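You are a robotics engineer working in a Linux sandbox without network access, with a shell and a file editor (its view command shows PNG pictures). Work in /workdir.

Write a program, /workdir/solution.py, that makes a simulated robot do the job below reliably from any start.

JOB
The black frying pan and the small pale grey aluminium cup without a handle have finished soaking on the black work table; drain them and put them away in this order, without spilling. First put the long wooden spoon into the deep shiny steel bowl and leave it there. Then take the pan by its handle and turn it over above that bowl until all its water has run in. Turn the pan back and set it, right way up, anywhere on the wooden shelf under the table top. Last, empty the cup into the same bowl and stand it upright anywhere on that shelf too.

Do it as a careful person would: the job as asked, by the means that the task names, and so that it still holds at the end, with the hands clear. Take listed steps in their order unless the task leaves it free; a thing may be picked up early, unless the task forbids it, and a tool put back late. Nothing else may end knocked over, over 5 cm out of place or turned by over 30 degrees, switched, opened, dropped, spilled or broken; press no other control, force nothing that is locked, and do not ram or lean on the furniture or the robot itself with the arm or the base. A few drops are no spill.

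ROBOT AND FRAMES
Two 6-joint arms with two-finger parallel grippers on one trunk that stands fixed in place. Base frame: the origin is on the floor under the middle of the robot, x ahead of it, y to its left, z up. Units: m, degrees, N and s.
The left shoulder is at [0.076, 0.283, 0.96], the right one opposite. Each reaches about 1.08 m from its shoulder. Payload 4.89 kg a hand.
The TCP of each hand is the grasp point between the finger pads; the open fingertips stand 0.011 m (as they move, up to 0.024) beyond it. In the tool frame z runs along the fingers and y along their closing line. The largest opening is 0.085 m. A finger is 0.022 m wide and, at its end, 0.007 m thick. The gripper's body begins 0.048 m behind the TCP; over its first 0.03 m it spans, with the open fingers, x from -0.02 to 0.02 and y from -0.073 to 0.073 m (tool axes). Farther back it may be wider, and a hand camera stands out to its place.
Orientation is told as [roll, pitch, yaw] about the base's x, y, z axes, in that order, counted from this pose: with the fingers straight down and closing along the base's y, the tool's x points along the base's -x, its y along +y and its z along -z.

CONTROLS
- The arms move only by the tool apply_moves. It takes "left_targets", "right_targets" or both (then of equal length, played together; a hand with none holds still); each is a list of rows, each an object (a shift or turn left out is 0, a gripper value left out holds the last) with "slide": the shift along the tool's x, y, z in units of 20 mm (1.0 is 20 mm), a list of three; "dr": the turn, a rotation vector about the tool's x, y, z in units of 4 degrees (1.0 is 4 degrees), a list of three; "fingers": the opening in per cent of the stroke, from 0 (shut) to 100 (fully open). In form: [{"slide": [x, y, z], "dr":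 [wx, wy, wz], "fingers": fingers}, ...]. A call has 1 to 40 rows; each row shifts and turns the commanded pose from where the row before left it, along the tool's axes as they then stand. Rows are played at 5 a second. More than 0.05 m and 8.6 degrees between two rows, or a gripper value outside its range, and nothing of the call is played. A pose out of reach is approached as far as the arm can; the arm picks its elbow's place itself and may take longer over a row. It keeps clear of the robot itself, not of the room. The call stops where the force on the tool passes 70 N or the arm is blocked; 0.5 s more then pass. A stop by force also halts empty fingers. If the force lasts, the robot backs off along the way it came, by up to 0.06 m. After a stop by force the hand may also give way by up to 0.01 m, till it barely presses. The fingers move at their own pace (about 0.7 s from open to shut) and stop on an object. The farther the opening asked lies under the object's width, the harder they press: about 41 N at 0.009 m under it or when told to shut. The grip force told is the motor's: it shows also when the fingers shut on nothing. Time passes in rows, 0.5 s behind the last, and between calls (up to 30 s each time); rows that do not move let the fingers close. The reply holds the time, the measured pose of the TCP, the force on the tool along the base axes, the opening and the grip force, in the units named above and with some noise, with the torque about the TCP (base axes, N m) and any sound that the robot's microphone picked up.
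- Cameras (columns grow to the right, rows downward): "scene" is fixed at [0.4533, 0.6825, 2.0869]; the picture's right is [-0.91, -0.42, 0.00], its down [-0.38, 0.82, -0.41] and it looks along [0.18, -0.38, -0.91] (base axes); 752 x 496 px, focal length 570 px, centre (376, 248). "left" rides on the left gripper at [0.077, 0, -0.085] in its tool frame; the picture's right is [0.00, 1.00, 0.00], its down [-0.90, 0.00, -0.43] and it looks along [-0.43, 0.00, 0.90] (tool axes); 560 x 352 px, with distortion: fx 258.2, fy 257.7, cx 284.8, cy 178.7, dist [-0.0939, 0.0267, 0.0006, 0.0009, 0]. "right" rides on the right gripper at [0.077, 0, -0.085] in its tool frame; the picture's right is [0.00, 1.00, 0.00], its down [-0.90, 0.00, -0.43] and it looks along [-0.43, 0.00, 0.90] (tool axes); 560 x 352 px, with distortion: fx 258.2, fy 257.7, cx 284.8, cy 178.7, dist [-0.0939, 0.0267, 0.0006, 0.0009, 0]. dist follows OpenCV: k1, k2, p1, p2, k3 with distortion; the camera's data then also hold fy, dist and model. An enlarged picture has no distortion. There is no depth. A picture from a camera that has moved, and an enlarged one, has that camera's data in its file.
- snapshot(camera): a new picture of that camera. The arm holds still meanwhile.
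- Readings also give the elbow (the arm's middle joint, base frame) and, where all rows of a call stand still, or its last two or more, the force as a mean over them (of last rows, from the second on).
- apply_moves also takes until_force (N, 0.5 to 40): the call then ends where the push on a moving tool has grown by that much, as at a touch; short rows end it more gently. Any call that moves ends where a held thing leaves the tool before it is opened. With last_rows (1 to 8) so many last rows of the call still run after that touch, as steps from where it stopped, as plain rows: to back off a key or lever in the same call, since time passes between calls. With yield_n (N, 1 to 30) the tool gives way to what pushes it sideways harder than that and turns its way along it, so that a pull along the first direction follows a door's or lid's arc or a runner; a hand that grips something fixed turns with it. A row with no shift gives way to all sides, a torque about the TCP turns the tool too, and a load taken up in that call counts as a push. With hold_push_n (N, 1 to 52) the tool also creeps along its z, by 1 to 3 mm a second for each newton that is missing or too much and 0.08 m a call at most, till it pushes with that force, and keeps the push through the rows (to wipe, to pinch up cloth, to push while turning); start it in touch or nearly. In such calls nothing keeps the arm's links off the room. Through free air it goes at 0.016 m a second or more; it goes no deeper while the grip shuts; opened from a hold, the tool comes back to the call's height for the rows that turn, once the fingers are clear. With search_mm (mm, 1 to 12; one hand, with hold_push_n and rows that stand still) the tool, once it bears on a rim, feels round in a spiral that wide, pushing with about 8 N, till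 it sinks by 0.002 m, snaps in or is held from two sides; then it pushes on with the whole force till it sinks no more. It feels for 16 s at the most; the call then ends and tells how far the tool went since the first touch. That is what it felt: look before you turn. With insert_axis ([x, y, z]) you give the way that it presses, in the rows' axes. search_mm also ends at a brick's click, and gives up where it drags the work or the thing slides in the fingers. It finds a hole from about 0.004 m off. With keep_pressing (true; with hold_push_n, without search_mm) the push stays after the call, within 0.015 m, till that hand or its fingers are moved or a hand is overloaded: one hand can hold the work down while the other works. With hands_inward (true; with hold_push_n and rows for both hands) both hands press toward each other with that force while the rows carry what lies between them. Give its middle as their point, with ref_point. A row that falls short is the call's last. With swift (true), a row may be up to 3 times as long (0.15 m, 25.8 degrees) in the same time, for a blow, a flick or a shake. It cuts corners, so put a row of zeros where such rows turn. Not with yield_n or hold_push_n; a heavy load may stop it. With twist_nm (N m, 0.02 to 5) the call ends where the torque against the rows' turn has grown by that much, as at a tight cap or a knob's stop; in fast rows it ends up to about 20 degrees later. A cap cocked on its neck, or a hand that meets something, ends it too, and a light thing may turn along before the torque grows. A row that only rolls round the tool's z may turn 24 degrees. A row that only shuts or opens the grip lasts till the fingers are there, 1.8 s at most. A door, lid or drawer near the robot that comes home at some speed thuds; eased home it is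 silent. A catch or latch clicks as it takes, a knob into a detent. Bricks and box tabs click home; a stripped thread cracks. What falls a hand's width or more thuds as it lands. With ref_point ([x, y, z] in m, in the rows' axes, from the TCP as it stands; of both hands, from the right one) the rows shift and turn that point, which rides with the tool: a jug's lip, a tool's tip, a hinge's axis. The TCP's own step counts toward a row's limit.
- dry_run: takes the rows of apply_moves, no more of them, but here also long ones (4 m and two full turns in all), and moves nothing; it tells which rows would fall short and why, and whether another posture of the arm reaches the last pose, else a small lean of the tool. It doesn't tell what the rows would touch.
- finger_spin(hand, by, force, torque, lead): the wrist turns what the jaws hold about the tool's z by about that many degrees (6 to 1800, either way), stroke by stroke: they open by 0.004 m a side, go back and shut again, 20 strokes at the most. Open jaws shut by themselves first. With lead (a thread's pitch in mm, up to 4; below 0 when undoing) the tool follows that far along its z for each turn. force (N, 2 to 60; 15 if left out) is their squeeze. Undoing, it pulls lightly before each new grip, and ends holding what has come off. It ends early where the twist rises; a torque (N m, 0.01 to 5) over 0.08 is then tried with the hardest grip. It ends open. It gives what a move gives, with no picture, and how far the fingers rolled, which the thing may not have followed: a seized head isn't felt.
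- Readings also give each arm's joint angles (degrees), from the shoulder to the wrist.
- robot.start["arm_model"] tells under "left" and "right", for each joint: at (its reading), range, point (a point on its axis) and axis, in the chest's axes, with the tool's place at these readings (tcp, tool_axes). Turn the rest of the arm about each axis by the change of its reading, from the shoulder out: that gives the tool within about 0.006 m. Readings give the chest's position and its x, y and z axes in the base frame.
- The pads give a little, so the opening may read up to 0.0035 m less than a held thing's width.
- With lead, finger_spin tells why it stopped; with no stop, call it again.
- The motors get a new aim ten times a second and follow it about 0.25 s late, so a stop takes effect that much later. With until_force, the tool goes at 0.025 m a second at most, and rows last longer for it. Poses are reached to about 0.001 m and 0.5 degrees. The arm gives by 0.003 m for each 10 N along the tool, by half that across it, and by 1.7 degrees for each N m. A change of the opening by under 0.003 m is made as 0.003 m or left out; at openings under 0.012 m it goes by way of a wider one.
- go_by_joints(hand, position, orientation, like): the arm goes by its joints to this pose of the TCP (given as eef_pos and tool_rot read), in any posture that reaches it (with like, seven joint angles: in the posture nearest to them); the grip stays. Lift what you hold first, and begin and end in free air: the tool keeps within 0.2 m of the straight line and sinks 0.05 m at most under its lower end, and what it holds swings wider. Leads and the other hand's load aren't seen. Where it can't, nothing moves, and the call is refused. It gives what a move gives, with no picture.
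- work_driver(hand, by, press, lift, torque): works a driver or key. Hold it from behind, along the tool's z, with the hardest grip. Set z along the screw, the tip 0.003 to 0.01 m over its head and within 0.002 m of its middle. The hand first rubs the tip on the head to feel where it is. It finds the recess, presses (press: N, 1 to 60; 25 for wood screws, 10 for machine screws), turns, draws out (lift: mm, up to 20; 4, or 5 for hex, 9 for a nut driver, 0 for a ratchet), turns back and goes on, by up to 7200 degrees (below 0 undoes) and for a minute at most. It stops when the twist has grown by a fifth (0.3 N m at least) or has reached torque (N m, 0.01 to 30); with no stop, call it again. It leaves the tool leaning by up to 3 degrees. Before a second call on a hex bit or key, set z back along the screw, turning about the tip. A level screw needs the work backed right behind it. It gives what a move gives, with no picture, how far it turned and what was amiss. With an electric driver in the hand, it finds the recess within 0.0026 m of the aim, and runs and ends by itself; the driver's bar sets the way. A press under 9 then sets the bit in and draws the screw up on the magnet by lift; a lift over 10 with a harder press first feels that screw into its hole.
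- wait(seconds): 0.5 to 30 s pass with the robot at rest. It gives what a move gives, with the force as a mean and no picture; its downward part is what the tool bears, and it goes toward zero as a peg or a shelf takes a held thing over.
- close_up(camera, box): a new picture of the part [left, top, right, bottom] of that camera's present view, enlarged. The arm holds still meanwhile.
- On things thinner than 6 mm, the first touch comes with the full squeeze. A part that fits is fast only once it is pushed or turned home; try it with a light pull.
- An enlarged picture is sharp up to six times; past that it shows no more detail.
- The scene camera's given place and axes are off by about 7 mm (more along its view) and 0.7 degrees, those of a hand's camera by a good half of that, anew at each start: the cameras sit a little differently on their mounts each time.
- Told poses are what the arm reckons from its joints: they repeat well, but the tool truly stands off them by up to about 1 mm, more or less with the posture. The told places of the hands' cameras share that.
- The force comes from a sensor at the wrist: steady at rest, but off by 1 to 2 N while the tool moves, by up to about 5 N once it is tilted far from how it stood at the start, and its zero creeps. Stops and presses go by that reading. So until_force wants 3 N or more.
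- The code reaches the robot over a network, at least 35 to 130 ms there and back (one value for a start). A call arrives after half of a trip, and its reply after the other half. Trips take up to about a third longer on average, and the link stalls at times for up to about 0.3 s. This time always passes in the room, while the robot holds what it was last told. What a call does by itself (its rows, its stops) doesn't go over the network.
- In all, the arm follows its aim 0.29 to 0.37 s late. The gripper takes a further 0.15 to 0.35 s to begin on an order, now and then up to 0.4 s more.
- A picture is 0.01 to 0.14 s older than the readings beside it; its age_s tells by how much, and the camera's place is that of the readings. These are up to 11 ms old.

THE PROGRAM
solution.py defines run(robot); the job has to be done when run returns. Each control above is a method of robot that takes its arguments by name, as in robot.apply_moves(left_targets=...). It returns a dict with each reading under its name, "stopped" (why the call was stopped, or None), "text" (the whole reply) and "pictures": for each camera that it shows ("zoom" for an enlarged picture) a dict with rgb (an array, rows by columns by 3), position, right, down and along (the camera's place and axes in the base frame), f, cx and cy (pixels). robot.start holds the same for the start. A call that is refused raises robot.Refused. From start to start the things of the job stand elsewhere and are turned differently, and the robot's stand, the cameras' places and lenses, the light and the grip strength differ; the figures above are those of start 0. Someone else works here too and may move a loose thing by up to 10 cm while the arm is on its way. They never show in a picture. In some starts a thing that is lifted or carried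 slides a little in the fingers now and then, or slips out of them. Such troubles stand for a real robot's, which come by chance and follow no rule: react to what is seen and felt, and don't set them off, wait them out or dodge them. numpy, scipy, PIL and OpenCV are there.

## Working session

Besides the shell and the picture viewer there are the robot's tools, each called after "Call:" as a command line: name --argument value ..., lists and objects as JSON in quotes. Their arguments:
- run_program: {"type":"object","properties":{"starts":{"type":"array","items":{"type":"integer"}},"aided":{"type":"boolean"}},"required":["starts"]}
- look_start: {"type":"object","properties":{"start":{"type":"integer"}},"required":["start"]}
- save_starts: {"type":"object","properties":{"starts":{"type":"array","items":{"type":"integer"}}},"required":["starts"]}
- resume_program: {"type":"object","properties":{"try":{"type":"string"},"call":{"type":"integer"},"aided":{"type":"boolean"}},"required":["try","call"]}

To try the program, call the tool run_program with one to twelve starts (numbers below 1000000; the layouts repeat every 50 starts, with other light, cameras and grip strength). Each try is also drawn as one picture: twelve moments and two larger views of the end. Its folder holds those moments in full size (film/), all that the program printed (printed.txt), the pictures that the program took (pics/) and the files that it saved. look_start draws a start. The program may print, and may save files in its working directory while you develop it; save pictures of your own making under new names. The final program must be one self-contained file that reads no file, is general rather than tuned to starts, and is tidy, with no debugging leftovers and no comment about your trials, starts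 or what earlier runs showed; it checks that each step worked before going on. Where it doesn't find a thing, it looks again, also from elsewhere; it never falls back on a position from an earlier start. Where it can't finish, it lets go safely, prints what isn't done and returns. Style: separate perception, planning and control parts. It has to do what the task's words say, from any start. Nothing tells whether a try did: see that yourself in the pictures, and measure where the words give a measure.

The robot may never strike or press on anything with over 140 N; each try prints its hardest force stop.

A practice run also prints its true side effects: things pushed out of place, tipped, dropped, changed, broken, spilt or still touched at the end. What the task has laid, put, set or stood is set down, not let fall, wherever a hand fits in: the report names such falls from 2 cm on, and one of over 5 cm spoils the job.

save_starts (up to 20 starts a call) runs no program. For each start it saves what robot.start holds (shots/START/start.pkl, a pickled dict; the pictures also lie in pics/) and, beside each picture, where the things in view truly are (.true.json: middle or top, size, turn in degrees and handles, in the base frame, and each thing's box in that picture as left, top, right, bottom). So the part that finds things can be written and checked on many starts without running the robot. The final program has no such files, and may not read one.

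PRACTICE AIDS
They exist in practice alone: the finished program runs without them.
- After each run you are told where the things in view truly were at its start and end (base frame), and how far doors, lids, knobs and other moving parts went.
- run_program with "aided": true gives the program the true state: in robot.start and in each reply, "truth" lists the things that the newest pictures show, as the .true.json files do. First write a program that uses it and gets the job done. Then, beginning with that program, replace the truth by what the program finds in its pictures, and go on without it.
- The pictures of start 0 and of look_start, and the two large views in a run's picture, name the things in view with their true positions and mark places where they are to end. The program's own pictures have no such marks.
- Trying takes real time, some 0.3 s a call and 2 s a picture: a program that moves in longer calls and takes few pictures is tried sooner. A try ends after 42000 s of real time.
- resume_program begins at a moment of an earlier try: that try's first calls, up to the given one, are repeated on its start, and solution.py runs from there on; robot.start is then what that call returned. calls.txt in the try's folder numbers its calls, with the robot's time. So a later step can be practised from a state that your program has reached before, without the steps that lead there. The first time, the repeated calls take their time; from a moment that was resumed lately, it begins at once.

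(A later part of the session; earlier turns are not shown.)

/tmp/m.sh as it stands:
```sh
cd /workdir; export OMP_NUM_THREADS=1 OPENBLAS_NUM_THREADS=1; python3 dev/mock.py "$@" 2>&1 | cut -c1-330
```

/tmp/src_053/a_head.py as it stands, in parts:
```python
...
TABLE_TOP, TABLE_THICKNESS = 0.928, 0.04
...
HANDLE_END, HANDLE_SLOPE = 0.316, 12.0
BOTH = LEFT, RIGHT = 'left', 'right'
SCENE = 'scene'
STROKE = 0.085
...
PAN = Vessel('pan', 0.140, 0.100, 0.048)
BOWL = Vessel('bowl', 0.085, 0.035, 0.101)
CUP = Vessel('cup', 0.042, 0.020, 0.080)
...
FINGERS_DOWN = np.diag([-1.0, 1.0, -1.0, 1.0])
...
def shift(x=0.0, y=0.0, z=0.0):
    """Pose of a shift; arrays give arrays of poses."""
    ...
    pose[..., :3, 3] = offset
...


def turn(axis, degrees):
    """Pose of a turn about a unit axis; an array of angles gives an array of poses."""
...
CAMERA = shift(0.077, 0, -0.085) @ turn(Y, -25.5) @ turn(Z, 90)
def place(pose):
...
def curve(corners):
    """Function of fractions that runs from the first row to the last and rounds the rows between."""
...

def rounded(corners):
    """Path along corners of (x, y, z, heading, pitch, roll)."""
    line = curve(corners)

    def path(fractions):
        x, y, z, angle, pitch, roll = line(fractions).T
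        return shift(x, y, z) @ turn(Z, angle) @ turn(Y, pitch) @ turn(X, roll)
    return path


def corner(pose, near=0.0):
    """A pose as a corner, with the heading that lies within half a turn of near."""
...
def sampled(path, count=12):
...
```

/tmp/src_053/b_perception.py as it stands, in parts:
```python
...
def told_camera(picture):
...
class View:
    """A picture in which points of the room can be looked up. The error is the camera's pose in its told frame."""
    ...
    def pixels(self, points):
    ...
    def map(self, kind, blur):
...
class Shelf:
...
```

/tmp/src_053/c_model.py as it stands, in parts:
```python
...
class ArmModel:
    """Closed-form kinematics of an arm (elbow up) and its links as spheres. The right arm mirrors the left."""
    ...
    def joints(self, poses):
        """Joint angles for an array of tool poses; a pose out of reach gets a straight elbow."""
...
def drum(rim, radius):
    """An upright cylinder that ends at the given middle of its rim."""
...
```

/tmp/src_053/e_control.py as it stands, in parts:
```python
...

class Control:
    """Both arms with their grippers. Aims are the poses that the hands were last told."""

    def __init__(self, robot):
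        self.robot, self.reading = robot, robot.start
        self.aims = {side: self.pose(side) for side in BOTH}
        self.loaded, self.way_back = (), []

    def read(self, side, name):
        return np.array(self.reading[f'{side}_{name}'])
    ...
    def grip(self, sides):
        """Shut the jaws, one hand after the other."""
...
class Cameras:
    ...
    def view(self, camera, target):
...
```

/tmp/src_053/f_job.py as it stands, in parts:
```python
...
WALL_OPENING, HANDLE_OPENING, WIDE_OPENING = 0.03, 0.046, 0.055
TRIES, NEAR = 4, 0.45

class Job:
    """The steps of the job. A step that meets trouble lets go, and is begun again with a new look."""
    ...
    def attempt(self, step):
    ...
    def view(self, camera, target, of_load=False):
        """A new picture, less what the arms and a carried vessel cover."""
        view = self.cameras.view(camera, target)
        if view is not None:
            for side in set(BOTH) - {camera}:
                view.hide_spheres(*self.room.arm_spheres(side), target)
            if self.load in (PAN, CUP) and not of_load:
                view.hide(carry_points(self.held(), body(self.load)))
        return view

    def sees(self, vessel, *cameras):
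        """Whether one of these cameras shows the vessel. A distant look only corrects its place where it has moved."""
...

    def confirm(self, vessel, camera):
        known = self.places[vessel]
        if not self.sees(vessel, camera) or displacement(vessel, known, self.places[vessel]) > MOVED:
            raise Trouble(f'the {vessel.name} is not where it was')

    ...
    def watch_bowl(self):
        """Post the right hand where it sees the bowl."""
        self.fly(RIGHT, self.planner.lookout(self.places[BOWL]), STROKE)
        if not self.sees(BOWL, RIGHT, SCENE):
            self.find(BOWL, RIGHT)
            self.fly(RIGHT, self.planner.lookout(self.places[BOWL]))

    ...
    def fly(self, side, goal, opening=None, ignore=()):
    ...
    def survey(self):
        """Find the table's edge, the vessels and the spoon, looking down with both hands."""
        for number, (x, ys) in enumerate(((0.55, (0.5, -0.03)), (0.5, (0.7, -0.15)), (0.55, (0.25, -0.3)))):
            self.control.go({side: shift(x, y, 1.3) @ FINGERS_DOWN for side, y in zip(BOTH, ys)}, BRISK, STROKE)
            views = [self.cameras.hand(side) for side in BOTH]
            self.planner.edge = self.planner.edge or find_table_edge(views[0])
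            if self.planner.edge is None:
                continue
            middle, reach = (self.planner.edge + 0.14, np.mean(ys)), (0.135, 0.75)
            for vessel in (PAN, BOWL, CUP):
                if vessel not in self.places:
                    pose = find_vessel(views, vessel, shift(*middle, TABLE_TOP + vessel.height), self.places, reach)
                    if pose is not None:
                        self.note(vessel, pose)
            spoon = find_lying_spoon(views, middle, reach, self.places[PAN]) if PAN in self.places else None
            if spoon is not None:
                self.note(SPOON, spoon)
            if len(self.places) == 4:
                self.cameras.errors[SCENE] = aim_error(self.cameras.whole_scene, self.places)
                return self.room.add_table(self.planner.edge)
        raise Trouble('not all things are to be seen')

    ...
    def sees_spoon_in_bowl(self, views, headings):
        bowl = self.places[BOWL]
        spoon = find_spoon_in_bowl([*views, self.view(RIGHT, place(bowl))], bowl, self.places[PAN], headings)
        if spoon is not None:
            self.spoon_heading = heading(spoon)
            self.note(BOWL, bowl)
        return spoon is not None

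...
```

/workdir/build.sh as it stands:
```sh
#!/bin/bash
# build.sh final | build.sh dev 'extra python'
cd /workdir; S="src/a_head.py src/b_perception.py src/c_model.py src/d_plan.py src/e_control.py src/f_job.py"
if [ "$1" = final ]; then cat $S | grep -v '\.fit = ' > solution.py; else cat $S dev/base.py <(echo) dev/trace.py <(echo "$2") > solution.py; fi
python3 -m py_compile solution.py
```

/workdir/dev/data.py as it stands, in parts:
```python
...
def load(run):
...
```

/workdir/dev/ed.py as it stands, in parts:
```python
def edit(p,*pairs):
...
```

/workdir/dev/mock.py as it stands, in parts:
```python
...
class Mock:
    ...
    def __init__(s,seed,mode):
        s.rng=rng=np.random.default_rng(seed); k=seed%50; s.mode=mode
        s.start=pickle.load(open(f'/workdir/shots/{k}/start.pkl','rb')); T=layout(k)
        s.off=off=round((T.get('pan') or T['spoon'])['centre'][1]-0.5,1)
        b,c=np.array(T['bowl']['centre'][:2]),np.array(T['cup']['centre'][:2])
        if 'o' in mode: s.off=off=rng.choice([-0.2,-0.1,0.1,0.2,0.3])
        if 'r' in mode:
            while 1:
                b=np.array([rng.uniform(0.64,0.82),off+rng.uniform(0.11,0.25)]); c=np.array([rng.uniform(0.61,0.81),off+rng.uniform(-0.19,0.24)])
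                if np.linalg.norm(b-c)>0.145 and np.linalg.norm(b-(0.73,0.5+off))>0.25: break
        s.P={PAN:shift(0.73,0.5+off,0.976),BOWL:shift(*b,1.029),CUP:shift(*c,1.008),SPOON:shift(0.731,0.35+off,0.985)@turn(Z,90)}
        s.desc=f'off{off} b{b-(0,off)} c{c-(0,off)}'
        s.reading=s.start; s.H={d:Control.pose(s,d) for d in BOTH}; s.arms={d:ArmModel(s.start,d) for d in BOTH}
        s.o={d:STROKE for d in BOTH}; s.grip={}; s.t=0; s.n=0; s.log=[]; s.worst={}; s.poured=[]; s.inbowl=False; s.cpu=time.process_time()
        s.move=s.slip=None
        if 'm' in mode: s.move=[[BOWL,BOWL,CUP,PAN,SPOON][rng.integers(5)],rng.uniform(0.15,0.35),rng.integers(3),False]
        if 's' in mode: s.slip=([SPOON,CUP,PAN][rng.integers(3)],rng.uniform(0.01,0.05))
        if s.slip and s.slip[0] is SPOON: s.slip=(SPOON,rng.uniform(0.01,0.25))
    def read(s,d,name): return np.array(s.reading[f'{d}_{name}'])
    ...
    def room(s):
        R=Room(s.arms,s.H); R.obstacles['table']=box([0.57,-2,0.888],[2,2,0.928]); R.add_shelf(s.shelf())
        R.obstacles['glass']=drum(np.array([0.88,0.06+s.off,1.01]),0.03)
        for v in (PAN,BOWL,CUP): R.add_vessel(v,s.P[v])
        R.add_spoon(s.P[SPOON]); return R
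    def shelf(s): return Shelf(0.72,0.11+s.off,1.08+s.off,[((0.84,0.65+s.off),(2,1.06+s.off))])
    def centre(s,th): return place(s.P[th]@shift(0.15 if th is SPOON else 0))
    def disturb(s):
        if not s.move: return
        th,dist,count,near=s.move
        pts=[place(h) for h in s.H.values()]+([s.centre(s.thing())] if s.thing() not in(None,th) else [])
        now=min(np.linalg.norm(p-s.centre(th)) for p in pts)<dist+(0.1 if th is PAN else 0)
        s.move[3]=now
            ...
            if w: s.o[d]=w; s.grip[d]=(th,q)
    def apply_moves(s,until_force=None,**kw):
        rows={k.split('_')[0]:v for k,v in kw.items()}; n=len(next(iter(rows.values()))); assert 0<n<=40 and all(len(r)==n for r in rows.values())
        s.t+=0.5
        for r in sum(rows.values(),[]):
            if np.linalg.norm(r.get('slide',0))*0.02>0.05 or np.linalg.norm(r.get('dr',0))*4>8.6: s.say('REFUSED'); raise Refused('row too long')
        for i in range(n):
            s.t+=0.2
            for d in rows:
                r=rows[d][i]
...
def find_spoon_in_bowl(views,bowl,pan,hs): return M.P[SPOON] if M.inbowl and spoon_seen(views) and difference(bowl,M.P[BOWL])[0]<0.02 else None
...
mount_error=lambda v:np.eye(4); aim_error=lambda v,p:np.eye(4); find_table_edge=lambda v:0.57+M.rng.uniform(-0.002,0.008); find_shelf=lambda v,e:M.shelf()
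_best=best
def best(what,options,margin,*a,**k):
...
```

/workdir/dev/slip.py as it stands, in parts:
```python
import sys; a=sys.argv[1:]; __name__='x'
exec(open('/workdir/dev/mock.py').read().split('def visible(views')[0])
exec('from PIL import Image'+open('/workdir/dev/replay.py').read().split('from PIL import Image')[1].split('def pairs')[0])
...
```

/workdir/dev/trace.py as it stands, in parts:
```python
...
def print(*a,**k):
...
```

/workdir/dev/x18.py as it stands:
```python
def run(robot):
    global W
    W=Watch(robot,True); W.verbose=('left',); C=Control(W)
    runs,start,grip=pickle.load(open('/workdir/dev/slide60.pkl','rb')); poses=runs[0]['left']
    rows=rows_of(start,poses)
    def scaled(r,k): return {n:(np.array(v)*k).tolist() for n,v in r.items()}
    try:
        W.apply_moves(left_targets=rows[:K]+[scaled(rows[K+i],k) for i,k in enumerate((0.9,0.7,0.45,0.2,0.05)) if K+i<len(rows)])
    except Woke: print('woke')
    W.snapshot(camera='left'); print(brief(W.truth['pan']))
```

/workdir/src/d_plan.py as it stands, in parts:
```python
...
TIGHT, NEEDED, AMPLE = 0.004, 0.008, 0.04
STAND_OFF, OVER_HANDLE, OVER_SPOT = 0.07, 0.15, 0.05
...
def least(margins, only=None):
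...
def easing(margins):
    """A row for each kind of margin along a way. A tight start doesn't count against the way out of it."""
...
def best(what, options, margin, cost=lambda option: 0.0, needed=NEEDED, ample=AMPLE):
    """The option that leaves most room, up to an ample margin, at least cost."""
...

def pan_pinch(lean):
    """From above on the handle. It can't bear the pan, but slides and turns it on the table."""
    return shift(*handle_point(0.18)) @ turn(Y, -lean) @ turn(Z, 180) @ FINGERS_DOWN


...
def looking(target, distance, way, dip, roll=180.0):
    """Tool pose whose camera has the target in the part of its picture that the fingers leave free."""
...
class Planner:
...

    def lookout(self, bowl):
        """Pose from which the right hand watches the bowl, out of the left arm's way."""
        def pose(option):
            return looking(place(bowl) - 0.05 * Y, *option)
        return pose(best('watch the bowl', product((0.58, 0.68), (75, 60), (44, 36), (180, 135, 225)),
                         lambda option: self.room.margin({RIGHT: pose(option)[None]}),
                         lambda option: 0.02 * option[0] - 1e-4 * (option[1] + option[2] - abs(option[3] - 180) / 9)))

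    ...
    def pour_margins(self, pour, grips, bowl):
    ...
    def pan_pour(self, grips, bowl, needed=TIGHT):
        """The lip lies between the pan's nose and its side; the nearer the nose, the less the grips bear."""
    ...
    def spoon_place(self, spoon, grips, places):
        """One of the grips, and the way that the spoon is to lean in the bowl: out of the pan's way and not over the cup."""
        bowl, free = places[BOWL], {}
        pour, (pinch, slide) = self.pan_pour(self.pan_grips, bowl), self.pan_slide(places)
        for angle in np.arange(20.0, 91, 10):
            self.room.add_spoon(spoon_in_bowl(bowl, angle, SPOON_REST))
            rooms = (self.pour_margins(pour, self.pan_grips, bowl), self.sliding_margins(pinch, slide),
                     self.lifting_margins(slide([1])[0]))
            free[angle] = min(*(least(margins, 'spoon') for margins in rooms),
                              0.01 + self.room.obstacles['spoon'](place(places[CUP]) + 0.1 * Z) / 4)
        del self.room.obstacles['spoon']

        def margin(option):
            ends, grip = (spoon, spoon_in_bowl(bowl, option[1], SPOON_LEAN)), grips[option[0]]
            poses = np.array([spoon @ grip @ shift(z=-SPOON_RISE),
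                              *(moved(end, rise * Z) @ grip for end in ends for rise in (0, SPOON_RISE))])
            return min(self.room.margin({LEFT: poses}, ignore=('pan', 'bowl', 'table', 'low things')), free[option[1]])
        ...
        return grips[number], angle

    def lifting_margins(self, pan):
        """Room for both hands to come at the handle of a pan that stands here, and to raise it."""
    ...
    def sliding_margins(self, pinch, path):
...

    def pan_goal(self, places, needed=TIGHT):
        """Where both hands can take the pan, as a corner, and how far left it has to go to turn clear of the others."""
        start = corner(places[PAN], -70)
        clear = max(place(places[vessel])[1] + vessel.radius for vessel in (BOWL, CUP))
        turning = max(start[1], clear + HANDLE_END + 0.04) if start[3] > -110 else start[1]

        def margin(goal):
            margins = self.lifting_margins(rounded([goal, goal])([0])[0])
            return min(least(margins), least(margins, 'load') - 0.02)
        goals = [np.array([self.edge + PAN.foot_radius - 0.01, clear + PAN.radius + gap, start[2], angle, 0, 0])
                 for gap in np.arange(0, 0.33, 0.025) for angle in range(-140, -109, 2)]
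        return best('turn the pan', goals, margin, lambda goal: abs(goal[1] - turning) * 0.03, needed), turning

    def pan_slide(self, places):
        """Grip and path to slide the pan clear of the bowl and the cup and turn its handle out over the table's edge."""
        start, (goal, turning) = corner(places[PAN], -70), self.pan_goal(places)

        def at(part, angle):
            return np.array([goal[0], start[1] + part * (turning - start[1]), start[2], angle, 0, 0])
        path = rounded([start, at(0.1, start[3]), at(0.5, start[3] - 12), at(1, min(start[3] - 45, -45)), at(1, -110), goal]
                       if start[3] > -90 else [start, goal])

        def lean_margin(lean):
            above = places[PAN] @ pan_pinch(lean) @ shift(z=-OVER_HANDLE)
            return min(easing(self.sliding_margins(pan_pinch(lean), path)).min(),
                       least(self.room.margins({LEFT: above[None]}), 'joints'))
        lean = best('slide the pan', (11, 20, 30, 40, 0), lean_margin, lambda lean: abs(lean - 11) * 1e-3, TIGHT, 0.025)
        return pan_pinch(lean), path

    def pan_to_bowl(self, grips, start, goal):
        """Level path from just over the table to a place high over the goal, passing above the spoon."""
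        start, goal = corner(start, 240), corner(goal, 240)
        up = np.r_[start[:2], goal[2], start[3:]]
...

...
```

```bash
cd /workdir; python3 - <<'E'
import pickle,numpy as np
s=pickle.load(open('shots/45/start.pkl','rb'))
for k,v in s.items():
    if k=='pictures':
        for c,p in v.items(): print(c,{a:(b if a!='rgb' else b.shape) for a,b in p.items()})
    elif k=='text': print(v[:300])
    else: print(k,v)
E
cat dev/base.py dev/trace.py
```

```text
stopped None
t: 0.0
left_eef_pos: [0.3871, -0.0296, 1.2788]
left_tool_rot: [0.0, 0.0, 0.1]
left_wrist_force: [0.0, 0.0, 0.0]
left_wrist_torque: [0.0, 0.0, 0.0]
left_opening: 0.0852
left_grasp_force: 0.1
left_joint angles: [40.0, 10.1, 0.0, 58.5, 68.6, 90.0, 40.1]
left_elbow: [0.1129, 0.367, 1.3779]
right_eef_pos
t 0.0
left_eef_pos [0.3871, -0.0296, 1.2788]
left_tool_rot [0.0, 0.0, 0.1]
left_wrist_force [0.0, 0.0, 0.0]
left_wrist_torque [0.0, 0.0, 0.0]
left_opening 0.0852
left_grasp_force 0.1
left_joint angles [40.0, 10.1, 0.0, 58.5, 68.6, 90.0, 40.1]
left_elbow [0.1129, 0.367, 1.3779]
right_eef_pos [0.3225, -0.3486, 1.3814]
right_tool_rot [0.0, -0.2, 0.0]
right_wrist_force [0.0, 0.0, 0.0]
right_wrist_torque [0.0, 0.0, 0.0]
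right_opening 0.0852
right_grasp_force 0.0
right_joint angles [-14.3, -20.9, 0.0, 68.1, 47.4, 90.0, -14.3]
right_elbow [-0.0849, -0.3761, 1.3572]
chest position [0.0, 0.0, 0.9599]
chest axes [[1.0, 0.0, 0.0], [0.0, 1.0, 0.0], [0.0, 0.0, 1.0]]
scene {'position': array([ 0.4796, -0.5245,  2.1011]), 'right': array([-0.0574, -0.9984,  0.    ]), 'down': array([-0.9718,  0.0558, -0.229 ]), 'along': array([ 0.2286, -0.0131, -0.9734]), 'f': 681.4, 'cx': 376.0, 'cy': 248.0, 'age_s': 0.074, 'rgb': (496, 752, 3)}
right {'position': array([ 0.2446, -0.3487,  1.4661]), 'right': array([-7.0e-04,  1.0e+00, -1.1e-03]), 'down': array([0.9014, 0.001 , 0.4332]), 'along': array([ 4.332e-01, -9.000e-04, -9.014e-01]), 'f': 258.2, 'cx': 284.8, 'cy': 178.7, 'fy': 257.7, 'dist': array([-0.0939,  0.0267,  0.0006,  0.0009,  0.    ]), 'model': 'radial', 'age_s': 0.019, 'rgb': (352, 560, 3)}
left {'position': array([ 0.3105, -0.0295,  1.3641]), 'right': array([-1.8e-03,  1.0e+00, -2.0e-04]), 'down': array([0.9026, 0.0017, 0.4303]), 'along': array([ 4.303e-01,  6.000e-04, -9.026e-01]), 'f': 258.2, 'cx': 284.8, 'cy': 178.7, 'fy': 257.7, 'dist': array([-0.0939,  0.0267,  0.0006,  0.0009,  0.    ]), 'model': 'radial', 'age_s': 0.037, 'rgb': (352, 560, 3)}
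arm_model {'left': {'at': [40.03, 10.13, 0.0, 58.53, 68.62, 90.02, 40.09], 'range': [[-170.0, 170.0], [-95.0, 112.0], [0.0, 0.0], [2.0, 164.0], [-66.0, 273.0], [-170.0, 170.0], [-175.0, 175.0]], 'point': [[0.06, 0.42, 0.0], [-0.0288, 0.3143, 0.0], [-0.0288, 0.3143, 0.0], [0.1127, 0.3666, 0.4184], [0.3923, 0.1317, 0.561], [0.3106, 0.0345, 0.561], [0.3872, -0.0298, 0.461]], 'axis': [[0.0, 0.0, -1.0], [0.6432, 0.7657, 0.0], [0.0, 0.0, 0.0], [0.6432, 0.7657, 0.0], [-0.6432, -0.7657, 0.0], [0.7657, -0.6432, -0.0007], [0.0003, -0.0007, 1.0]], 'slides': [False, False, False, False, False, False, False], 'tcp': [0.3871, -0.0297, 0.3189], 'tool_axes': [[-1.0, -0.001, 0.0003], [-0.001, 1.0, 0.0007], [-0.0003, 0.0007, -1.0]]}, 'right': {'at': [-14.34, -20.92, 0.0, 68.13, 47.36, 89.98, -14.31], 'range': [[-170.0, 170.0], [-95.0, 112.0], [0.0, 0.0], [2.0, 164.0], [-66.0, 273.0], [-170.0, 170.0], [-175.0, 175.0]], 'point': [[0.06, -0.42, 0.0], [0.0942, -0.2863, 0.0], [0.0942, -0.2863, 0.0], [-0.0853, -0.3756, 0.397], [0.1934, -0.4469, 0.6633], [0.2248, -0.3238, 0.6633], [0.322, -0.3486, 0.5635]], 'axis': [[0.0, 0.0, 1.0], [0.2476, 0.9689, 0.0], [0.0, 0.0, 0.0], [0.2476, 0.9689, 0.0], [-0.2476, -0.9689, 0.0], [-0.9689, 0.2476, -0.0026], [0.0026, -0.0002, -1.0]], 'slides': [False, False, False, False, False, False, False], 'tcp': [0.3223, -0.3486, 0.4215], 'tool_axes': [[-1.0, 0.0005, -0.0026], [0.0005, 1.0, -0.0002], [0.0026, -0.0002, -1.0]]}}

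import os, time, pickle, sys, json
from types import SimpleNamespace as NS
np.set_printoptions(suppress=True, precision=3, linewidth=200)
class Woke(BaseException): pass
def r1(v): return np.round(v,1).tolist()
class Watch:
    """Dev wrapper: logs calls, keeps the truth of each picture, and can abort when the water wakes."""
    def __init__(s, robot, guard=True):
        s.r=robot; s.start=dict(robot.start); s.Refused=robot.Refused; s.t=robot.start['t']; s.guard=guard; s.n=0; s.truth={}; s.verbose=False; s.awake=False; s.note(robot.start); s.t0=time.time()
        if 'arm_model' not in s.start: s.start['arm_model']=pickle.load(open('/workdir/shots/0/start.pkl','rb'))['arm_model']
    def note(s,rep):
        for t in rep.get('truth',[]): s.truth[t['name'].split()[-1]]=t
    def __getattr__(s,name):
        def call(**kw):
            t0=time.time(); rep=getattr(s.r,name)(**kw); real=time.time()-t0; s.n+=1; s.note(rep)
            if 'pictures' in rep and rep['pictures'] and 'truth' in rep:
                open('truth.jsonl','a').write(json.dumps({'n':s.n,'cam':list(rep['pictures']),'truth':rep['truth']})+'\n')
            if 't' in rep and name not in('snapshot','close_up'):
                sim=rep['t']-s.t; s.t=rep['t']; s.last=rep
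                slow=real>25+9*sim
                if s.verbose or rep.get('stopped') or (slow and not s.awake and s.n<85):
                    print(f'  #{s.n} {name[:5]} t={s.t:.1f} real={real:.0f}/{sim:.1f}',*[f"| {d[0]} F{r1(rep[d+'_wrist_force'])} T{np.round(rep[d+'_wrist_torque'],2).tolist()} o{rep[d+'_opening']*1000:.1f}" for d in (s.verbose or ('left',))],(rep.get('stopped') or '')[:70],flush=True)
                s.awake=slow
                if slow and s.guard: raise Woke()
            return rep
        return call
def start_number(): return int(os.getcwd().split('start')[-1].split('_')[0])
def true_pose(t):
    n=t['name'].split()[-1]; c=np.array(t['centre'])
    if n=='pan':
        h=np.array(t['handles'][0]); a=np.degrees(np.arctan2(h[1]-c[1],h[0]-c[0])); return shift(c[0],c[1],t['foot_top_z'][0]+0.048)@turn(Z,a)@shift(-0.088)
    if n=='spoon':
        h=np.array(t['handles'][0]); a=np.degrees(np.arctan2(h[1]-c[1],h[0]-c[0])); d=h-c
        return shift(*c)@turn(Z,a)@turn(Y,-np.degrees(np.arctan2(d[2]+0.001,np.hypot(*d[:2]))))@shift(-0.1495,0,0.001)
    return shift(c[0],c[1],t['foot_top_z'][1])
def brief(t): return f"{t['name'].split()[-1]} c{t['centre']} yaw{t['yaw']} tilt{t['tilt']} z{t['foot_top_z']} h{t.get('handles')}"

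# ---- dev: trace of the job against the truth (appended only in development builds)
STOP_AT=None; GUARD=False
_run=run; W=None
def dcorner(p,true):
    c=corner(p,heading(true))-corner(true,heading(true)); return f'{(c[:3]*1000).round(0).astype(int).tolist()} h{c[3]:.1f} p{c[4]:.1f} r{c[5]:.1f}'
def _wrap(name,show):
    f=globals()[name]
    def g(*a,**k):
        t=time.process_time(); r=f(*a,**k); print(f'   t={W.t:.0f} #{W.n}',name,show(r,*a),f'cpu{time.process_time()-t:.1f}',flush=True); return r
    globals()[name]=g
def _cam(v): return 'scene' if not isinstance(v,HandView) else 'hand'
def _tv(r,views,V,guess,*a):
    t=W.truth.get(V.name); e=''
    if r is not None and t: e=dcorner(r,true_pose(t))
    return f"{V.name} {[_cam(v) for v in views]} d{np.linalg.norm(views[0].eye-place(guess)):.2f} fit{find_vessel.fit:.2f} {'NONE' if r is None else place(r)} {e}"
_wrap('find_vessel',_tv)
_wrap('fit_spoon',lambda r,*a:f"fit{getattr(fit_spoon,'fit',0):.2f} "+('NONE' if r is None else dcorner(r,true_pose(W.truth['spoon'])) if 'spoon' in W.truth else str(corner(r))))
_wrap('cup_grip_now',lambda r,*a:f'{cup_grip_now.fit[0]:.2f} {(cup_grip_now.fit[1]*[1000,1000,1]).round(0)}')
_wrap('aim_error',lambda r,*a:f'{aim_error.fit[0]:.2f} {aim_error.fit[1]}')
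_wrap('find_shelf',lambda r,*a:r and f'{r.front:.3f} {r.right:.3f} {r.left:.3f} {np.round(r.taken,2).tolist()}')
def _method(cls,name,show=None):
    f=getattr(cls,name)
    def g(s,*a,**k):
        if name==STOP_AT: print('STOP at',name,W.n,'real',round(time.time()-W.t0)); raise Woke()
        t=time.process_time(); r=f(s,*a,**k)
        if show: print(f'   t={W.t:.0f} #{W.n}',name,show(s,r,*a),flush=True)
        elif time.process_time()-t>2: print('   cpu',name,round(time.process_time()-t,1))
        return r
    setattr(cls,name,g)
def _state(s,r,*a):
    C=s.control; out=[f"{d[0]} F{r1(C.read(d,'wrist_force'))} o{C.read(d,'opening')*1000:.1f} g{C.read(d,'grasp_force'):.0f}" for d in C.loaded]
    n=getattr(s.load,'name','spoon')
    if 'truth' in W.start and C.loaded and LOOK:
        W.truth.pop(n,None); W.snapshot(camera=C.loaded[0]); t=W.truth.get(n)
        if t and n!='spoon':
            ref=np.array([[0.088,0,-0.005],[0.247,0,0.016]]) if n=='pan' else np.array([[0,0,-0.04]])
            out.append(f"in hand {((carry_points(inverse(s.held()),np.array([t['centre'],*t.get('handles',[])]))-ref)*1000).round(0).astype(int).tolist()} tilt{t['tilt']} foot{t['foot_top_z'][0]}")
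    return ' | '.join(out)
LOOK=True
JOB=None
_init=Job.__init__
def _ji(s,robot):
    global JOB; _init(s,robot); JOB=s
Job.__init__=_ji
_play=Control.play
def _pl(s,moves,*a,**k):
    r=_play(s,moves,*a,**k)
    for d in moves:
        e=difference(s.aims[d],s.pose(d))
        if e[0]>0.015 or e[1]>5:
            print('SHORT',d,np.round(e,3),[l for l in s.reading['text'].split('\n') if not l.startswith(('left_','right_','chest','t:'))]); P=JOB.planner
            i=np.argmin(np.abs(moves[d]-s.pose(d)).sum((1,2))); M=P.room.margins({d:moves[d]})
            print('  row',i,len(moves[d]),[s.read(x,'joint angles').tolist() for x in BOTH],P.arms[d].joints(moves[d])[i:i+3].round(0).tolist(),{k[1]:v[i:i+3].round(3).tolist() for k,v in M.items() if v[i:i+3].min()<0.1},flush=True)
    return r
Control.play=_pl
def run(robot):
    global W
    W=Watch(robot,GUARD)
    for n in ('take','carry','pour'): _method(Job,n,_state)
    for n in ('survey_shelf','put_spoon_into_bowl','turn_pan','lift_pan','drain_pan','drain_and_shelve_pan','fetch_cup','lift_cup','drain_cup','set_cup_down','set_pan_down'): _method(Job,n,lambda s,r,*a:'done')
    for n in ('pan_pour','cup_pour'): _method(Planner,n,lambda s,r,*a:f'{r.lip} {r.first} {r.last} {r.tilt}')
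    _method(Job,'within_reach',lambda s,r,*a:f'{r.lip} {r.first} {r.last} {r.tilt}')
    _method(Control,'wait',lambda s,r,*a:_state(JOB,r))
    _method(Planner,'choose_pan_grips',lambda s,r,*a:[g is s.pan_grips for g in PAN_GRIPS].index(True))
    for n in ('transit','route','spoon_place','pan_slide','shelf_spot'): _method(Planner,n)
    try: _run(W)
    except Woke: print('ENDED')
    print('real',round(time.time()-W.t0),'sim',round(W.t))
QUIET=False
_print=print
def print(*a,**k):
    line=' '.join(map(str,a)); open('full.txt','a').write(line+'\n')
    if not QUIET or any(w in line for w in ('Trouble','SHORT','one:','real 1','real 2','real 3','real 4','real 5','real 6','real 7','real 8','real 9','The shelf','STOP')): _print(line,flush=True)
```

```bash
cd /workdir; cat > /tmp/t1.py <<'E'
import pickle
for f in ('a_head','b_perception','c_model','d_plan'): exec(compile(open(f'/workdir/src/{f}.py').read(),f,'exec'))
np.set_printoptions(suppress=True,precision=0,linewidth=220)
s=pickle.load(open('/workdir/shots/45/start.pkl','rb'))
A=ArmModel(s,LEFT)
path=rounded([[0.73,0.3,0.976,0,0,0],[0.66,0.287,0.976,0,0,0],[0.66,0.235,0.976,12,0,0],[0.66,0.17,0.976,45,0,0],[0.66,0.17,0.976,110,0,0],[0.66,0.17,0.976,235,0,0]])
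for lean in (11,30):
  for flip in (0,180):
    P=sampled(path,12)@pan_pinch(lean)@turn(Z,flip)
    print(lean,flip); print(A.joints(P).T)
E
python3 /tmp/t1.py; for r in 0-13 13-26 26-38 38-45 46-50; do cat /tmp/mock_$r.txt; done
```

```text
11 0
[[ -1.  -0.   0.   1.   1.   2.   1.   0.  -1.  -1.   7.  22.]
 [ 48.  41.  38.  37.  37.  36.  34.  30.  24.  15.   5.  21.]
 [ 50.  61.  66.  68.  68.  69.  72.  78.  87.  98. 107.  89.]
 [108. 113. 115. 116. 116. 116. 115. 115. 114. 111. 102. 108.]
 [ 90.  90.  91.  92.  93.  95.  97.  99. 100. 101.  93.  79.]
 [179. 180. 183. 188. 195. 204. 216. 231. 250. 281. 344. 437.]]
11 180
[[ -1.  -0.   0.   1.   1.   2.   1.   0.  -1.  -1.   7.  22.]
 [ 48.  41.  38.  37.  37.  36.  34.  30.  24.  15.   5.  21.]
 [ 50.  61.  66.  68.  68.  69.  72.  78.  87.  98. 107.  89.]
 [108. 113. 115. 116. 116. 116. 115. 115. 114. 111. 102. 108.]
 [ 90.  90.  91.  92.  93.  95.  97.  99. 100. 101.  93.  79.]
 [ -1.   0.   3.   8.  15.  24.  36.  51.  70. 101. 164. 257.]]
30 0
[[ -1.  -0.   1.   2.   3.   4.   5.   6.   5.   6.   9.  16.]
 [ 40.  35.  33.  33.  33.  32.  31.  29.  25.  20.  16.  23.]
 [ 71.  80.  84.  85.  85.  85.  85.  87.  90.  93.  93.  89.]
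 [142. 146. 147. 147. 146. 144. 140. 134. 123. 103.  80. 101.]
 [ 89.  90.  92.  95.  98. 103. 109. 115. 119. 118.  97.  62.]
 [179. 180. 183. 188. 195. 204. 216. 233. 255. 290. 348. 428.]]
30 180
[[ -1.  -0.   1.   2.   3.   4.   5.   6.   5.   6.   9.  16.]
 [ 40.  35.  33.  33.  33.  32.  31.  29.  25.  20.  16.  23.]
 [ 71.  80.  84.  85.  85.  85.  85.  87.  90.  93.  93.  89.]
 [142. 146. 147. 147. 146. 144. 140. 134. 123. 103.  80. 101.]
 [ 89.  90.  92.  95.  98. 103. 109. 115. 119. 118.  97.  62.]
 [ -1.   0.   3.   8.  15.  24.  36.  53.  75. 110. 168. 248.]]
```

```bash
cd /workdir; for r in 0-13 13-26 26-38 38-45 46-50; do cat /tmp/mock_$r.txt; done; cat dev/ed.py; cat > /tmp/e1.py <<'E'
import sys; sys.path.insert(0,'/workdir/dev')
from ed import edit
edit('/workdir/src/e_control.py',
('''class Control:
    """Both arms''','''class Mirrored:
    """The robot and its room with left and right swapped: work on its right can then be done like work on its left."""
    FLIP = np.array([1, -1, 1])

    def __init__(self, robot):
        self.robot, self.Refused = robot, robot.Refused
        self.start = self.reply({**robot.start, **robot.wait(seconds=0.5), 'pictures': robot.start['pictures']})

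    @staticmethod
    def name(name):
        side, bar, rest = name.partition('_')
        return {LEFT: RIGHT, RIGHT: LEFT}.get(side, side) + bar + rest

    def picture(self, picture):
        return {**picture, **{name: picture[name] * self.FLIP for name in ('position', 'down', 'along')},
                'right': picture['right'] * -self.FLIP, 'rgb': picture['rgb'][:, ::-1].copy(),
                'cx': picture['rgb'].shape[1] - 1 - picture['cx'], 'dist': np.multiply(picture.get('dist', 0), (1, 1, 1, -1, 1))}

    def reply(self, reply):
        reply = {self.name(name): value for name, value in reply.items()}
        for side in BOTH:
            for name, signs in (('eef_pos', self.FLIP), ('wrist_force', self.FLIP), ('tool_rot', -self.FLIP)):
                if f'{side}_{name}' in reply:
                    reply[f'{side}_{name}'] = reply[f'{side}_{name}'] * signs
        return {**reply, 'pictures': {self.name(name): self.picture(shot) for name, shot in reply.get('pictures', {}).items()}}

    def rows(self, arguments):
        def row(row):
            return {**row, **{name: (row[name] * signs).tolist()
                              for name, signs in (('slide', self.FLIP), ('dr', -self.FLIP)) if name in row}}
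        return {self.name(name): list(map(row, value)) if name.endswith('targets') else value
                for name, value in arguments.items()}

    def apply_moves(self, **arguments):
        return self.reply(self.robot.apply_moves(**self.rows(arguments)))

    def dry_run(self, **arguments):
        return self.robot.dry_run(**self.rows(arguments))

    def go_by_joints(self, hand, position, orientation, like):
        return self.reply(self.robot.go_by_joints(hand=self.name(hand), position=(position * self.FLIP).tolist(),
                                                  orientation=(orientation * -self.FLIP).tolist(), like=like))

    def wait(self, seconds):
        return self.reply(self.robot.wait(seconds=seconds))

    def snapshot(self, camera):
        return self.reply(self.robot.snapshot(camera=self.name(camera)))

    def close_up(self, camera, box):
        width, (left, top, right, bottom) = self.start['pictures'][camera]['rgb'].shape[1], box
        return self.reply(self.robot.close_up(camera=self.name(camera), box=[width - right, top, width - left, bottom]))


class Control:
    """Both arms'''))
edit('/workdir/src/d_plan.py',
('def pan_pinch(lean):','def pan_pinch(lean, flip):'),
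('turn(Y, -lean) @ turn(Z, 180) @ FINGERS_DOWN\n','turn(Y, -lean) @ turn(Z, flip) @ FINGERS_DOWN\n'),
('''    def lookout(self, bowl):
        """Pose from which the right hand watches the bowl, out of the left arm's way."""
        def pose(option):
            return looking(place(bowl) - 0.05 * Y, *option)
''','''    def lookout(self, places):
        """Pose from which the right hand watches the bowl, out of the left arm's way to it and to the pan."""
        target, pan = place(places[BOWL]) - 0.05 * Y, place(places[PAN])
        if pan[2] > TABLE_TOP and pan[1] < target[1]:
            target[1] = min(pan[1], target[1] - HANDLE_END - BOWL.radius) - 0.1

        def pose(option):
            return looking(target, *option)
'''),
(('    def pan_goal(self','    def pan_to_bowl('),'''    def pan_goal(self, places, needed=TIGHT):
        """Where both hands can take the pan, as a corner; the y at which it turns clear of the others; its way round."""
        way = np.sign(place(places[BOWL] - places[PAN])[1])
        start = corner(places[PAN], 25 + 95 * way)
        clear = way * min(way * place(places[vessel])[1] - vessel.radius for vessel in (BOWL, CUP))
        turning = start[1] if way * start[3] > 110 else way * min(way * start[1], way * clear - HANDLE_END - 0.04)

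        def margin(goal):
            margins = self.lifting_margins(rounded([goal, goal])([0])[0])
            return min(least(margins), least(margins, 'load') - 0.02)
        goals = [np.array([self.edge + PAN.foot_radius - 0.01, clear - way * (PAN.radius + gap), start[2], angle, 0, 0])
                 for gap in np.arange(0, 0.33, 0.025) for angle in np.arange(40, 71, 2) + 180 * way]
        return best('turn the pan', goals, margin, lambda goal: abs(goal[1] - turning) * 0.03, needed), turning, way

    def pan_slide(self, places):
        """Grip and path to slide the pan clear of the bowl and the cup and turn its handle out over the table's edge."""
        goal, turning, way = self.pan_goal(places)
        start = corner(places[PAN], 25 + 95 * way)
        turned = way * start[3]
        corners = [[goal[0], start[1] + part * (turning - start[1]), start[2], way * angle, 0, 0] for part, angle
                   in ((0.1, turned), (0.5, turned + 12), (1, max(turned + 45, 45)), (1, 110)) if turned < 90]
        # More than half a turn is too much for the wrist: the rest is left for a new grip.
        path = rounded([start, *corners] if corners and abs(goal[3] - start[3]) > 180 else [start, *corners, goal])

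        def margin(option):
            above = places[PAN] @ pan_pinch(*option) @ shift(z=-OVER_HANDLE)
            return min(easing(self.sliding_margins(pan_pinch(*option), path)).min(),
                       least(self.room.margins({LEFT: above[None]}), 'joints'))
        return pan_pinch(*best('slide the pan', product((11, 20, 30, 40, 0), (180, 0)), margin,
                               lambda option: abs(option[0] - 11) * 1e-3 + 0.05 * (option[1] == 0), TIGHT, 0.025)), path

'''))
edit('/workdir/src/f_job.py',
('TRIES, NEAR = 4, 0.45','# Up to which distance a hand\'s camera tells a place exactly, and up to which it tells it at all.\nNEAR, FAR = 0.45, 0.8\nTRIES = 4'),
('''        """A new picture, less what the arms and a carried vessel cover."""
''','''        """A new picture, less what the arms and a carried vessel cover; None where the target is out of sight."""
        if camera != SCENE and np.linalg.norm(place(self.aims[camera] @ CAMERA) - target) > FAR:
            return None
'''),
('''    def confirm(self, vessel, camera):
        known = self.places[vessel]
        if not self.sees(vessel, camera) or''','''    def confirm(self, vessel, *cameras):
        known = self.places[vessel]
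        if not self.sees(vessel, *cameras) or'''),
('self.fly(RIGHT, self.planner.lookout(self.places[BOWL]), STROKE)','self.fly(RIGHT, self.planner.lookout(self.places), STROKE)'),
('self.fly(RIGHT, self.planner.lookout(self.places[BOWL]))','self.fly(RIGHT, self.planner.lookout(self.places))'),
('find_spoon_in_bowl([*views, self.view(RIGHT, place(bowl))], bowl, self.places[PAN], headings)',
 'find_spoon_in_bowl([*views, *filter(None, [self.view(RIGHT, place(bowl))])], bowl, self.places[PAN], headings)'),
('for number, (x, ys) in enumerate(((0.55, (0.5, -0.03)), (0.5, (0.7, -0.15)), (0.55, (0.25, -0.3)))):','for x, ys in ((0.55, (0.5, -0.03)), (0.5, (0.7, -0.15)), (0.55, (0.25, -0.3))):'),
(('def run(robot):',None),'''def run(robot):
    job = Job(robot)
    found = job.attempt(job.survey)
    if sum(place(pose)[1] for pose in job.places.values()) < 0:
        job = Job(Mirrored(robot))
        found = job.attempt(job.survey)
    to_do = [('find the shelf', job.survey_shelf), ('put the spoon into the bowl', job.put_spoon_into_bowl),
             ('drain the pan and set it on the shelf', job.drain_and_shelve_pan),
             ('empty the cup and stand it on the shelf', job.drain_and_shelve_cup)]
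    while found and to_do and job.attempt(to_do[0][1]):
        del to_do[0]
    if to_do:
        print('Not done: ' + '; '.join(name for name, _ in to_do))
    else:
        print('Done: the spoon is in the bowl, and the pan and the cup stand drained on the shelf.')
'''))
E
echo wait for mock first; pgrep -fc mock.py
```

```text
def edit(p,*pairs):
    s=open(p).read()
    for a,b in pairs:
        if isinstance(a,tuple):
            i=s.index(a[0]); j=s.index(a[1],i) if a[1] else len(s); s=s[:i]+b+s[j:]
        else:
            assert s.count(a)==1,(p,a,s.count(a)); s=s.replace(a,b)
    open(p,'w').write(s)
wait for mock first
15
```

```bash
cd /workdir; pkill -f mock.py; sed -i 's/target\[1\] = min(pan\[1\], target\[1\] - HANDLE_END - BOWL.radius) - 0.1/target[1] = pan[1] - 0.2/; s/if way \* start\[3\] > 110 else/if way * start[3] > 90 else/' /tmp/e1.py; python3 /tmp/e1.py && python3 - <<'E'
import sys; sys.path.insert(0,'/workdir/dev')
from ed import edit
edit('/workdir/dev/mock.py',
("    def shelf(s): return Shelf(0.72,0.11+s.off,1.08+s.off,[((0.84,0.65+s.off),(2,1.06+s.off))])",
"""    sign=1
    def shelf(s):
        if s.sign<0: return Shelf(0.72,-1.08-s.off,-0.11-s.off,[((0.84,-1.06-s.off),(2,-0.65-s.off))])
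        return Shelf(0.72,0.11+s.off,1.08+s.off,[((0.84,0.65+s.off),(2,1.06+s.off))])
    def mirror(s):
        S=np.diag([1,-1,1,1.0]); s.sign=-1; s.P={k:S@v@S for k,v in s.P.items()}; s.H.update({LEFT:S@s.H[RIGHT]@S,RIGHT:S@s.H[LEFT]@S})
        m=_Mirrored.__new__(_Mirrored); s.start={**s.start,**s.reply(),'pictures':m.reply(s.start)['pictures']}; s.desc+=' mirrored'; return s"""),
("drum(np.array([0.88,0.06+s.off,1.01]),0.03)","drum(np.array([0.88,s.sign*(0.06+s.off),1.01]),0.03); R.obstacles['pestle']=drum(np.array([0.8,s.sign*(0.84+s.off),1.06]),0.02) if s.sign<0 else R.obstacles['glass']"),
("_best=best","_Mirrored=Mirrored; Mirrored=lambda robot:robot.mirror()\n_best=best"),
("rng.choice([-0.2,-0.1,0.1,0.2,0.3])","rng.choice([-0.2,-0.1,0.1,0.2,0.3])\n        if 'x' in mode: s.off=off=-0.8"))
E
time /tmp/m.sh v 45 0
```

```text
45 G0 FAIL off-0.8 b[0.679 0.19 ] c[ 0.756 -0.114] mirrored t45 cpu14  #9 Trouble: not all things are to be seen | #47 Trouble: there is no room to lean the spoon in the bowl | #53 noroom lean the spoon in the bowl -0.024 left/itself 0.061@0/5 | #53 Not done: put the spoon into the bowl; drain the pan and set it on the
0 G0 ok off0.0 b[0.679 0.142] c[ 0.671 -0.114] t283 cpu18  
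1 of 2
real	0m18.799s
user	0m33.109s
sys	0m0.110s
```

```bash
cd /workdir; python3 - <<'E'
import sys; sys.path.insert(0,'/workdir/dev')
from ed import edit
edit('/workdir/src/a_head.py',
('''def rounded(corners):
    """Path along corners of (x, y, z, heading, pitch, roll)."""
    line = curve(corners)

    def path(fractions):
        x, y, z, angle, pitch, roll = line(fractions).T
        return shift(x, y, z) @ turn(Z, angle) @ turn(Y, pitch) @ turn(X, roll)
    return path
''','''def posed(x, y, z, angle, pitch, roll):
    """The pose of a corner."""
    return shift(x, y, z) @ turn(Z, angle) @ turn(Y, pitch) @ turn(X, roll)


def rounded(corners):
    """Path along corners of (x, y, z, heading, pitch, roll)."""
    line = curve(corners)
    return lambda fractions: posed(*line(fractions).T)
'''))
edit('/workdir/src/d_plan.py',
('self.lifting_margins(rounded([goal, goal])([0])[0])','self.lifting_margins(posed(*goal))'),
('''        pour, (pinch, slide) = self.pan_pour(self.pan_grips, bowl), self.pan_slide(places)
''','''        pour, slide, turned = self.pan_pour(self.pan_grips, bowl), self.pan_slide(places), posed(*self.pan_goal(places)[0])
'''),
('''            rooms = (self.pour_margins(pour, self.pan_grips, bowl), self.sliding_margins(pinch, slide),
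                     self.lifting_margins(slide([1])[0]))
''','''            rooms = self.pour_margins(pour, self.pan_grips, bowl), self.sliding_margins(*slide), self.lifting_margins(turned)
'''))
E
time /tmp/m.sh v 45
```

```text
45 G0 ok off-0.8 b[0.679 0.19 ] c[ 0.756 -0.114] mirrored t339 cpu25  #9 Trouble: not all things are to be seen
1 of 1
real	0m25.152s
user	0m25.036s
sys	0m0.113s
```

```bash
cd /workdir; cat > /tmp/t2.py <<'E'
import pickle
for f in ('a_head','b_perception','c_model','d_plan','e_control'): exec(compile(open(f'/workdir/src/{f}.py').read(),f,'exec'))
s=pickle.load(open('/workdir/shots/45/start.pkl','rb'))
m=Mirrored.__new__(Mirrored); r=m.reply(s)
P=np.array([[0.73,-0.3,0.97],[0.68,-0.5,1.0],[0.6,-0.1,0.93]])
for c in ('scene','left','right'):
    a=View(s['pictures'][c]).pixels(P); b=View(r['pictures'][m.name(c)]).pixels(P*[1,-1,1]); w=s['pictures'][c]['rgb'].shape[1]
    print(c,np.abs(a[:,0]-(w-1-b[:,0])).max(),np.abs(a[:,1]-b[:,1]).max(),np.linalg.det(told_camera(r['pictures'][m.name(c)])))
print(r['left_eef_pos'],r['left_tool_rot'],r['left_joint angles'],type(s['left_eef_pos']))
print(m.rows({'left_targets':[{'slide':[1,2,3],'dr':[1,2,3],'fingers':5},{'fingers':3}],'until_force':3}))
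E
python3 /tmp/t2.py; ./build.sh dev "QUIET=True; LOOK=False"
```

```text
scene 1.5258789e-05 0.0 0.9999921573560001
left 1.5258789e-05 0.0 0.9998481146699999
right 3.0517578e-05 0.0 1.0001859269699998
[0.3225 0.3486 1.3814] [-0.  -0.2 -0. ] [-14.3, -20.9, 0.0, 68.1, 47.4, 90.0, -14.3] <class 'list'>
{'right_targets': [{'slide': [1, -2, 3], 'dr': [-1, 2, -3], 'fingers': 5}, {'fingers': 3}], 'until_force': 3}
```

Call:
run_program --starts '[45]' --aided true

```text
start 45: the program ran to its end; ended at 480 s after 161 calls; force stops 0; side effects: none; picture: runs/055_start45/film.png
truly, at the start (base frame, m): wooden spoon middle [0.731, -0.3, 0.984], turned -90.0 degrees; deep steel bowl middle [0.679, -0.61, 0.978], turned 178.0 degrees; frying pan middle [0.818, -0.3, 0.971], turned 0.0 degrees; aluminium cup middle [0.756, -0.914, 0.968], turned 102.0 degrees
truly, at the end (base frame, m): wooden spoon middle [0.727, -0.673, 1.031], turned 126.0 degrees; deep steel bowl middle [0.683, -0.612, 0.978], turned 171.0 degrees; frying pan middle [0.777, -0.246, 0.468], turned 134.0 degrees; aluminium cup middle [0.778, -0.51, 0.465], turned 128.0 degrees
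truly, parts that move: cherry stoner plunger slides from 0 (shut) to 22 (open) mm: -0 at the start, -0 to -0 on the way, -0 at the end
Trouble: an arm cannot follow its way
Done: the spoon is in the bowl, and the pan and the cup stand drained on the shelf.
real 5265 sim 480
```

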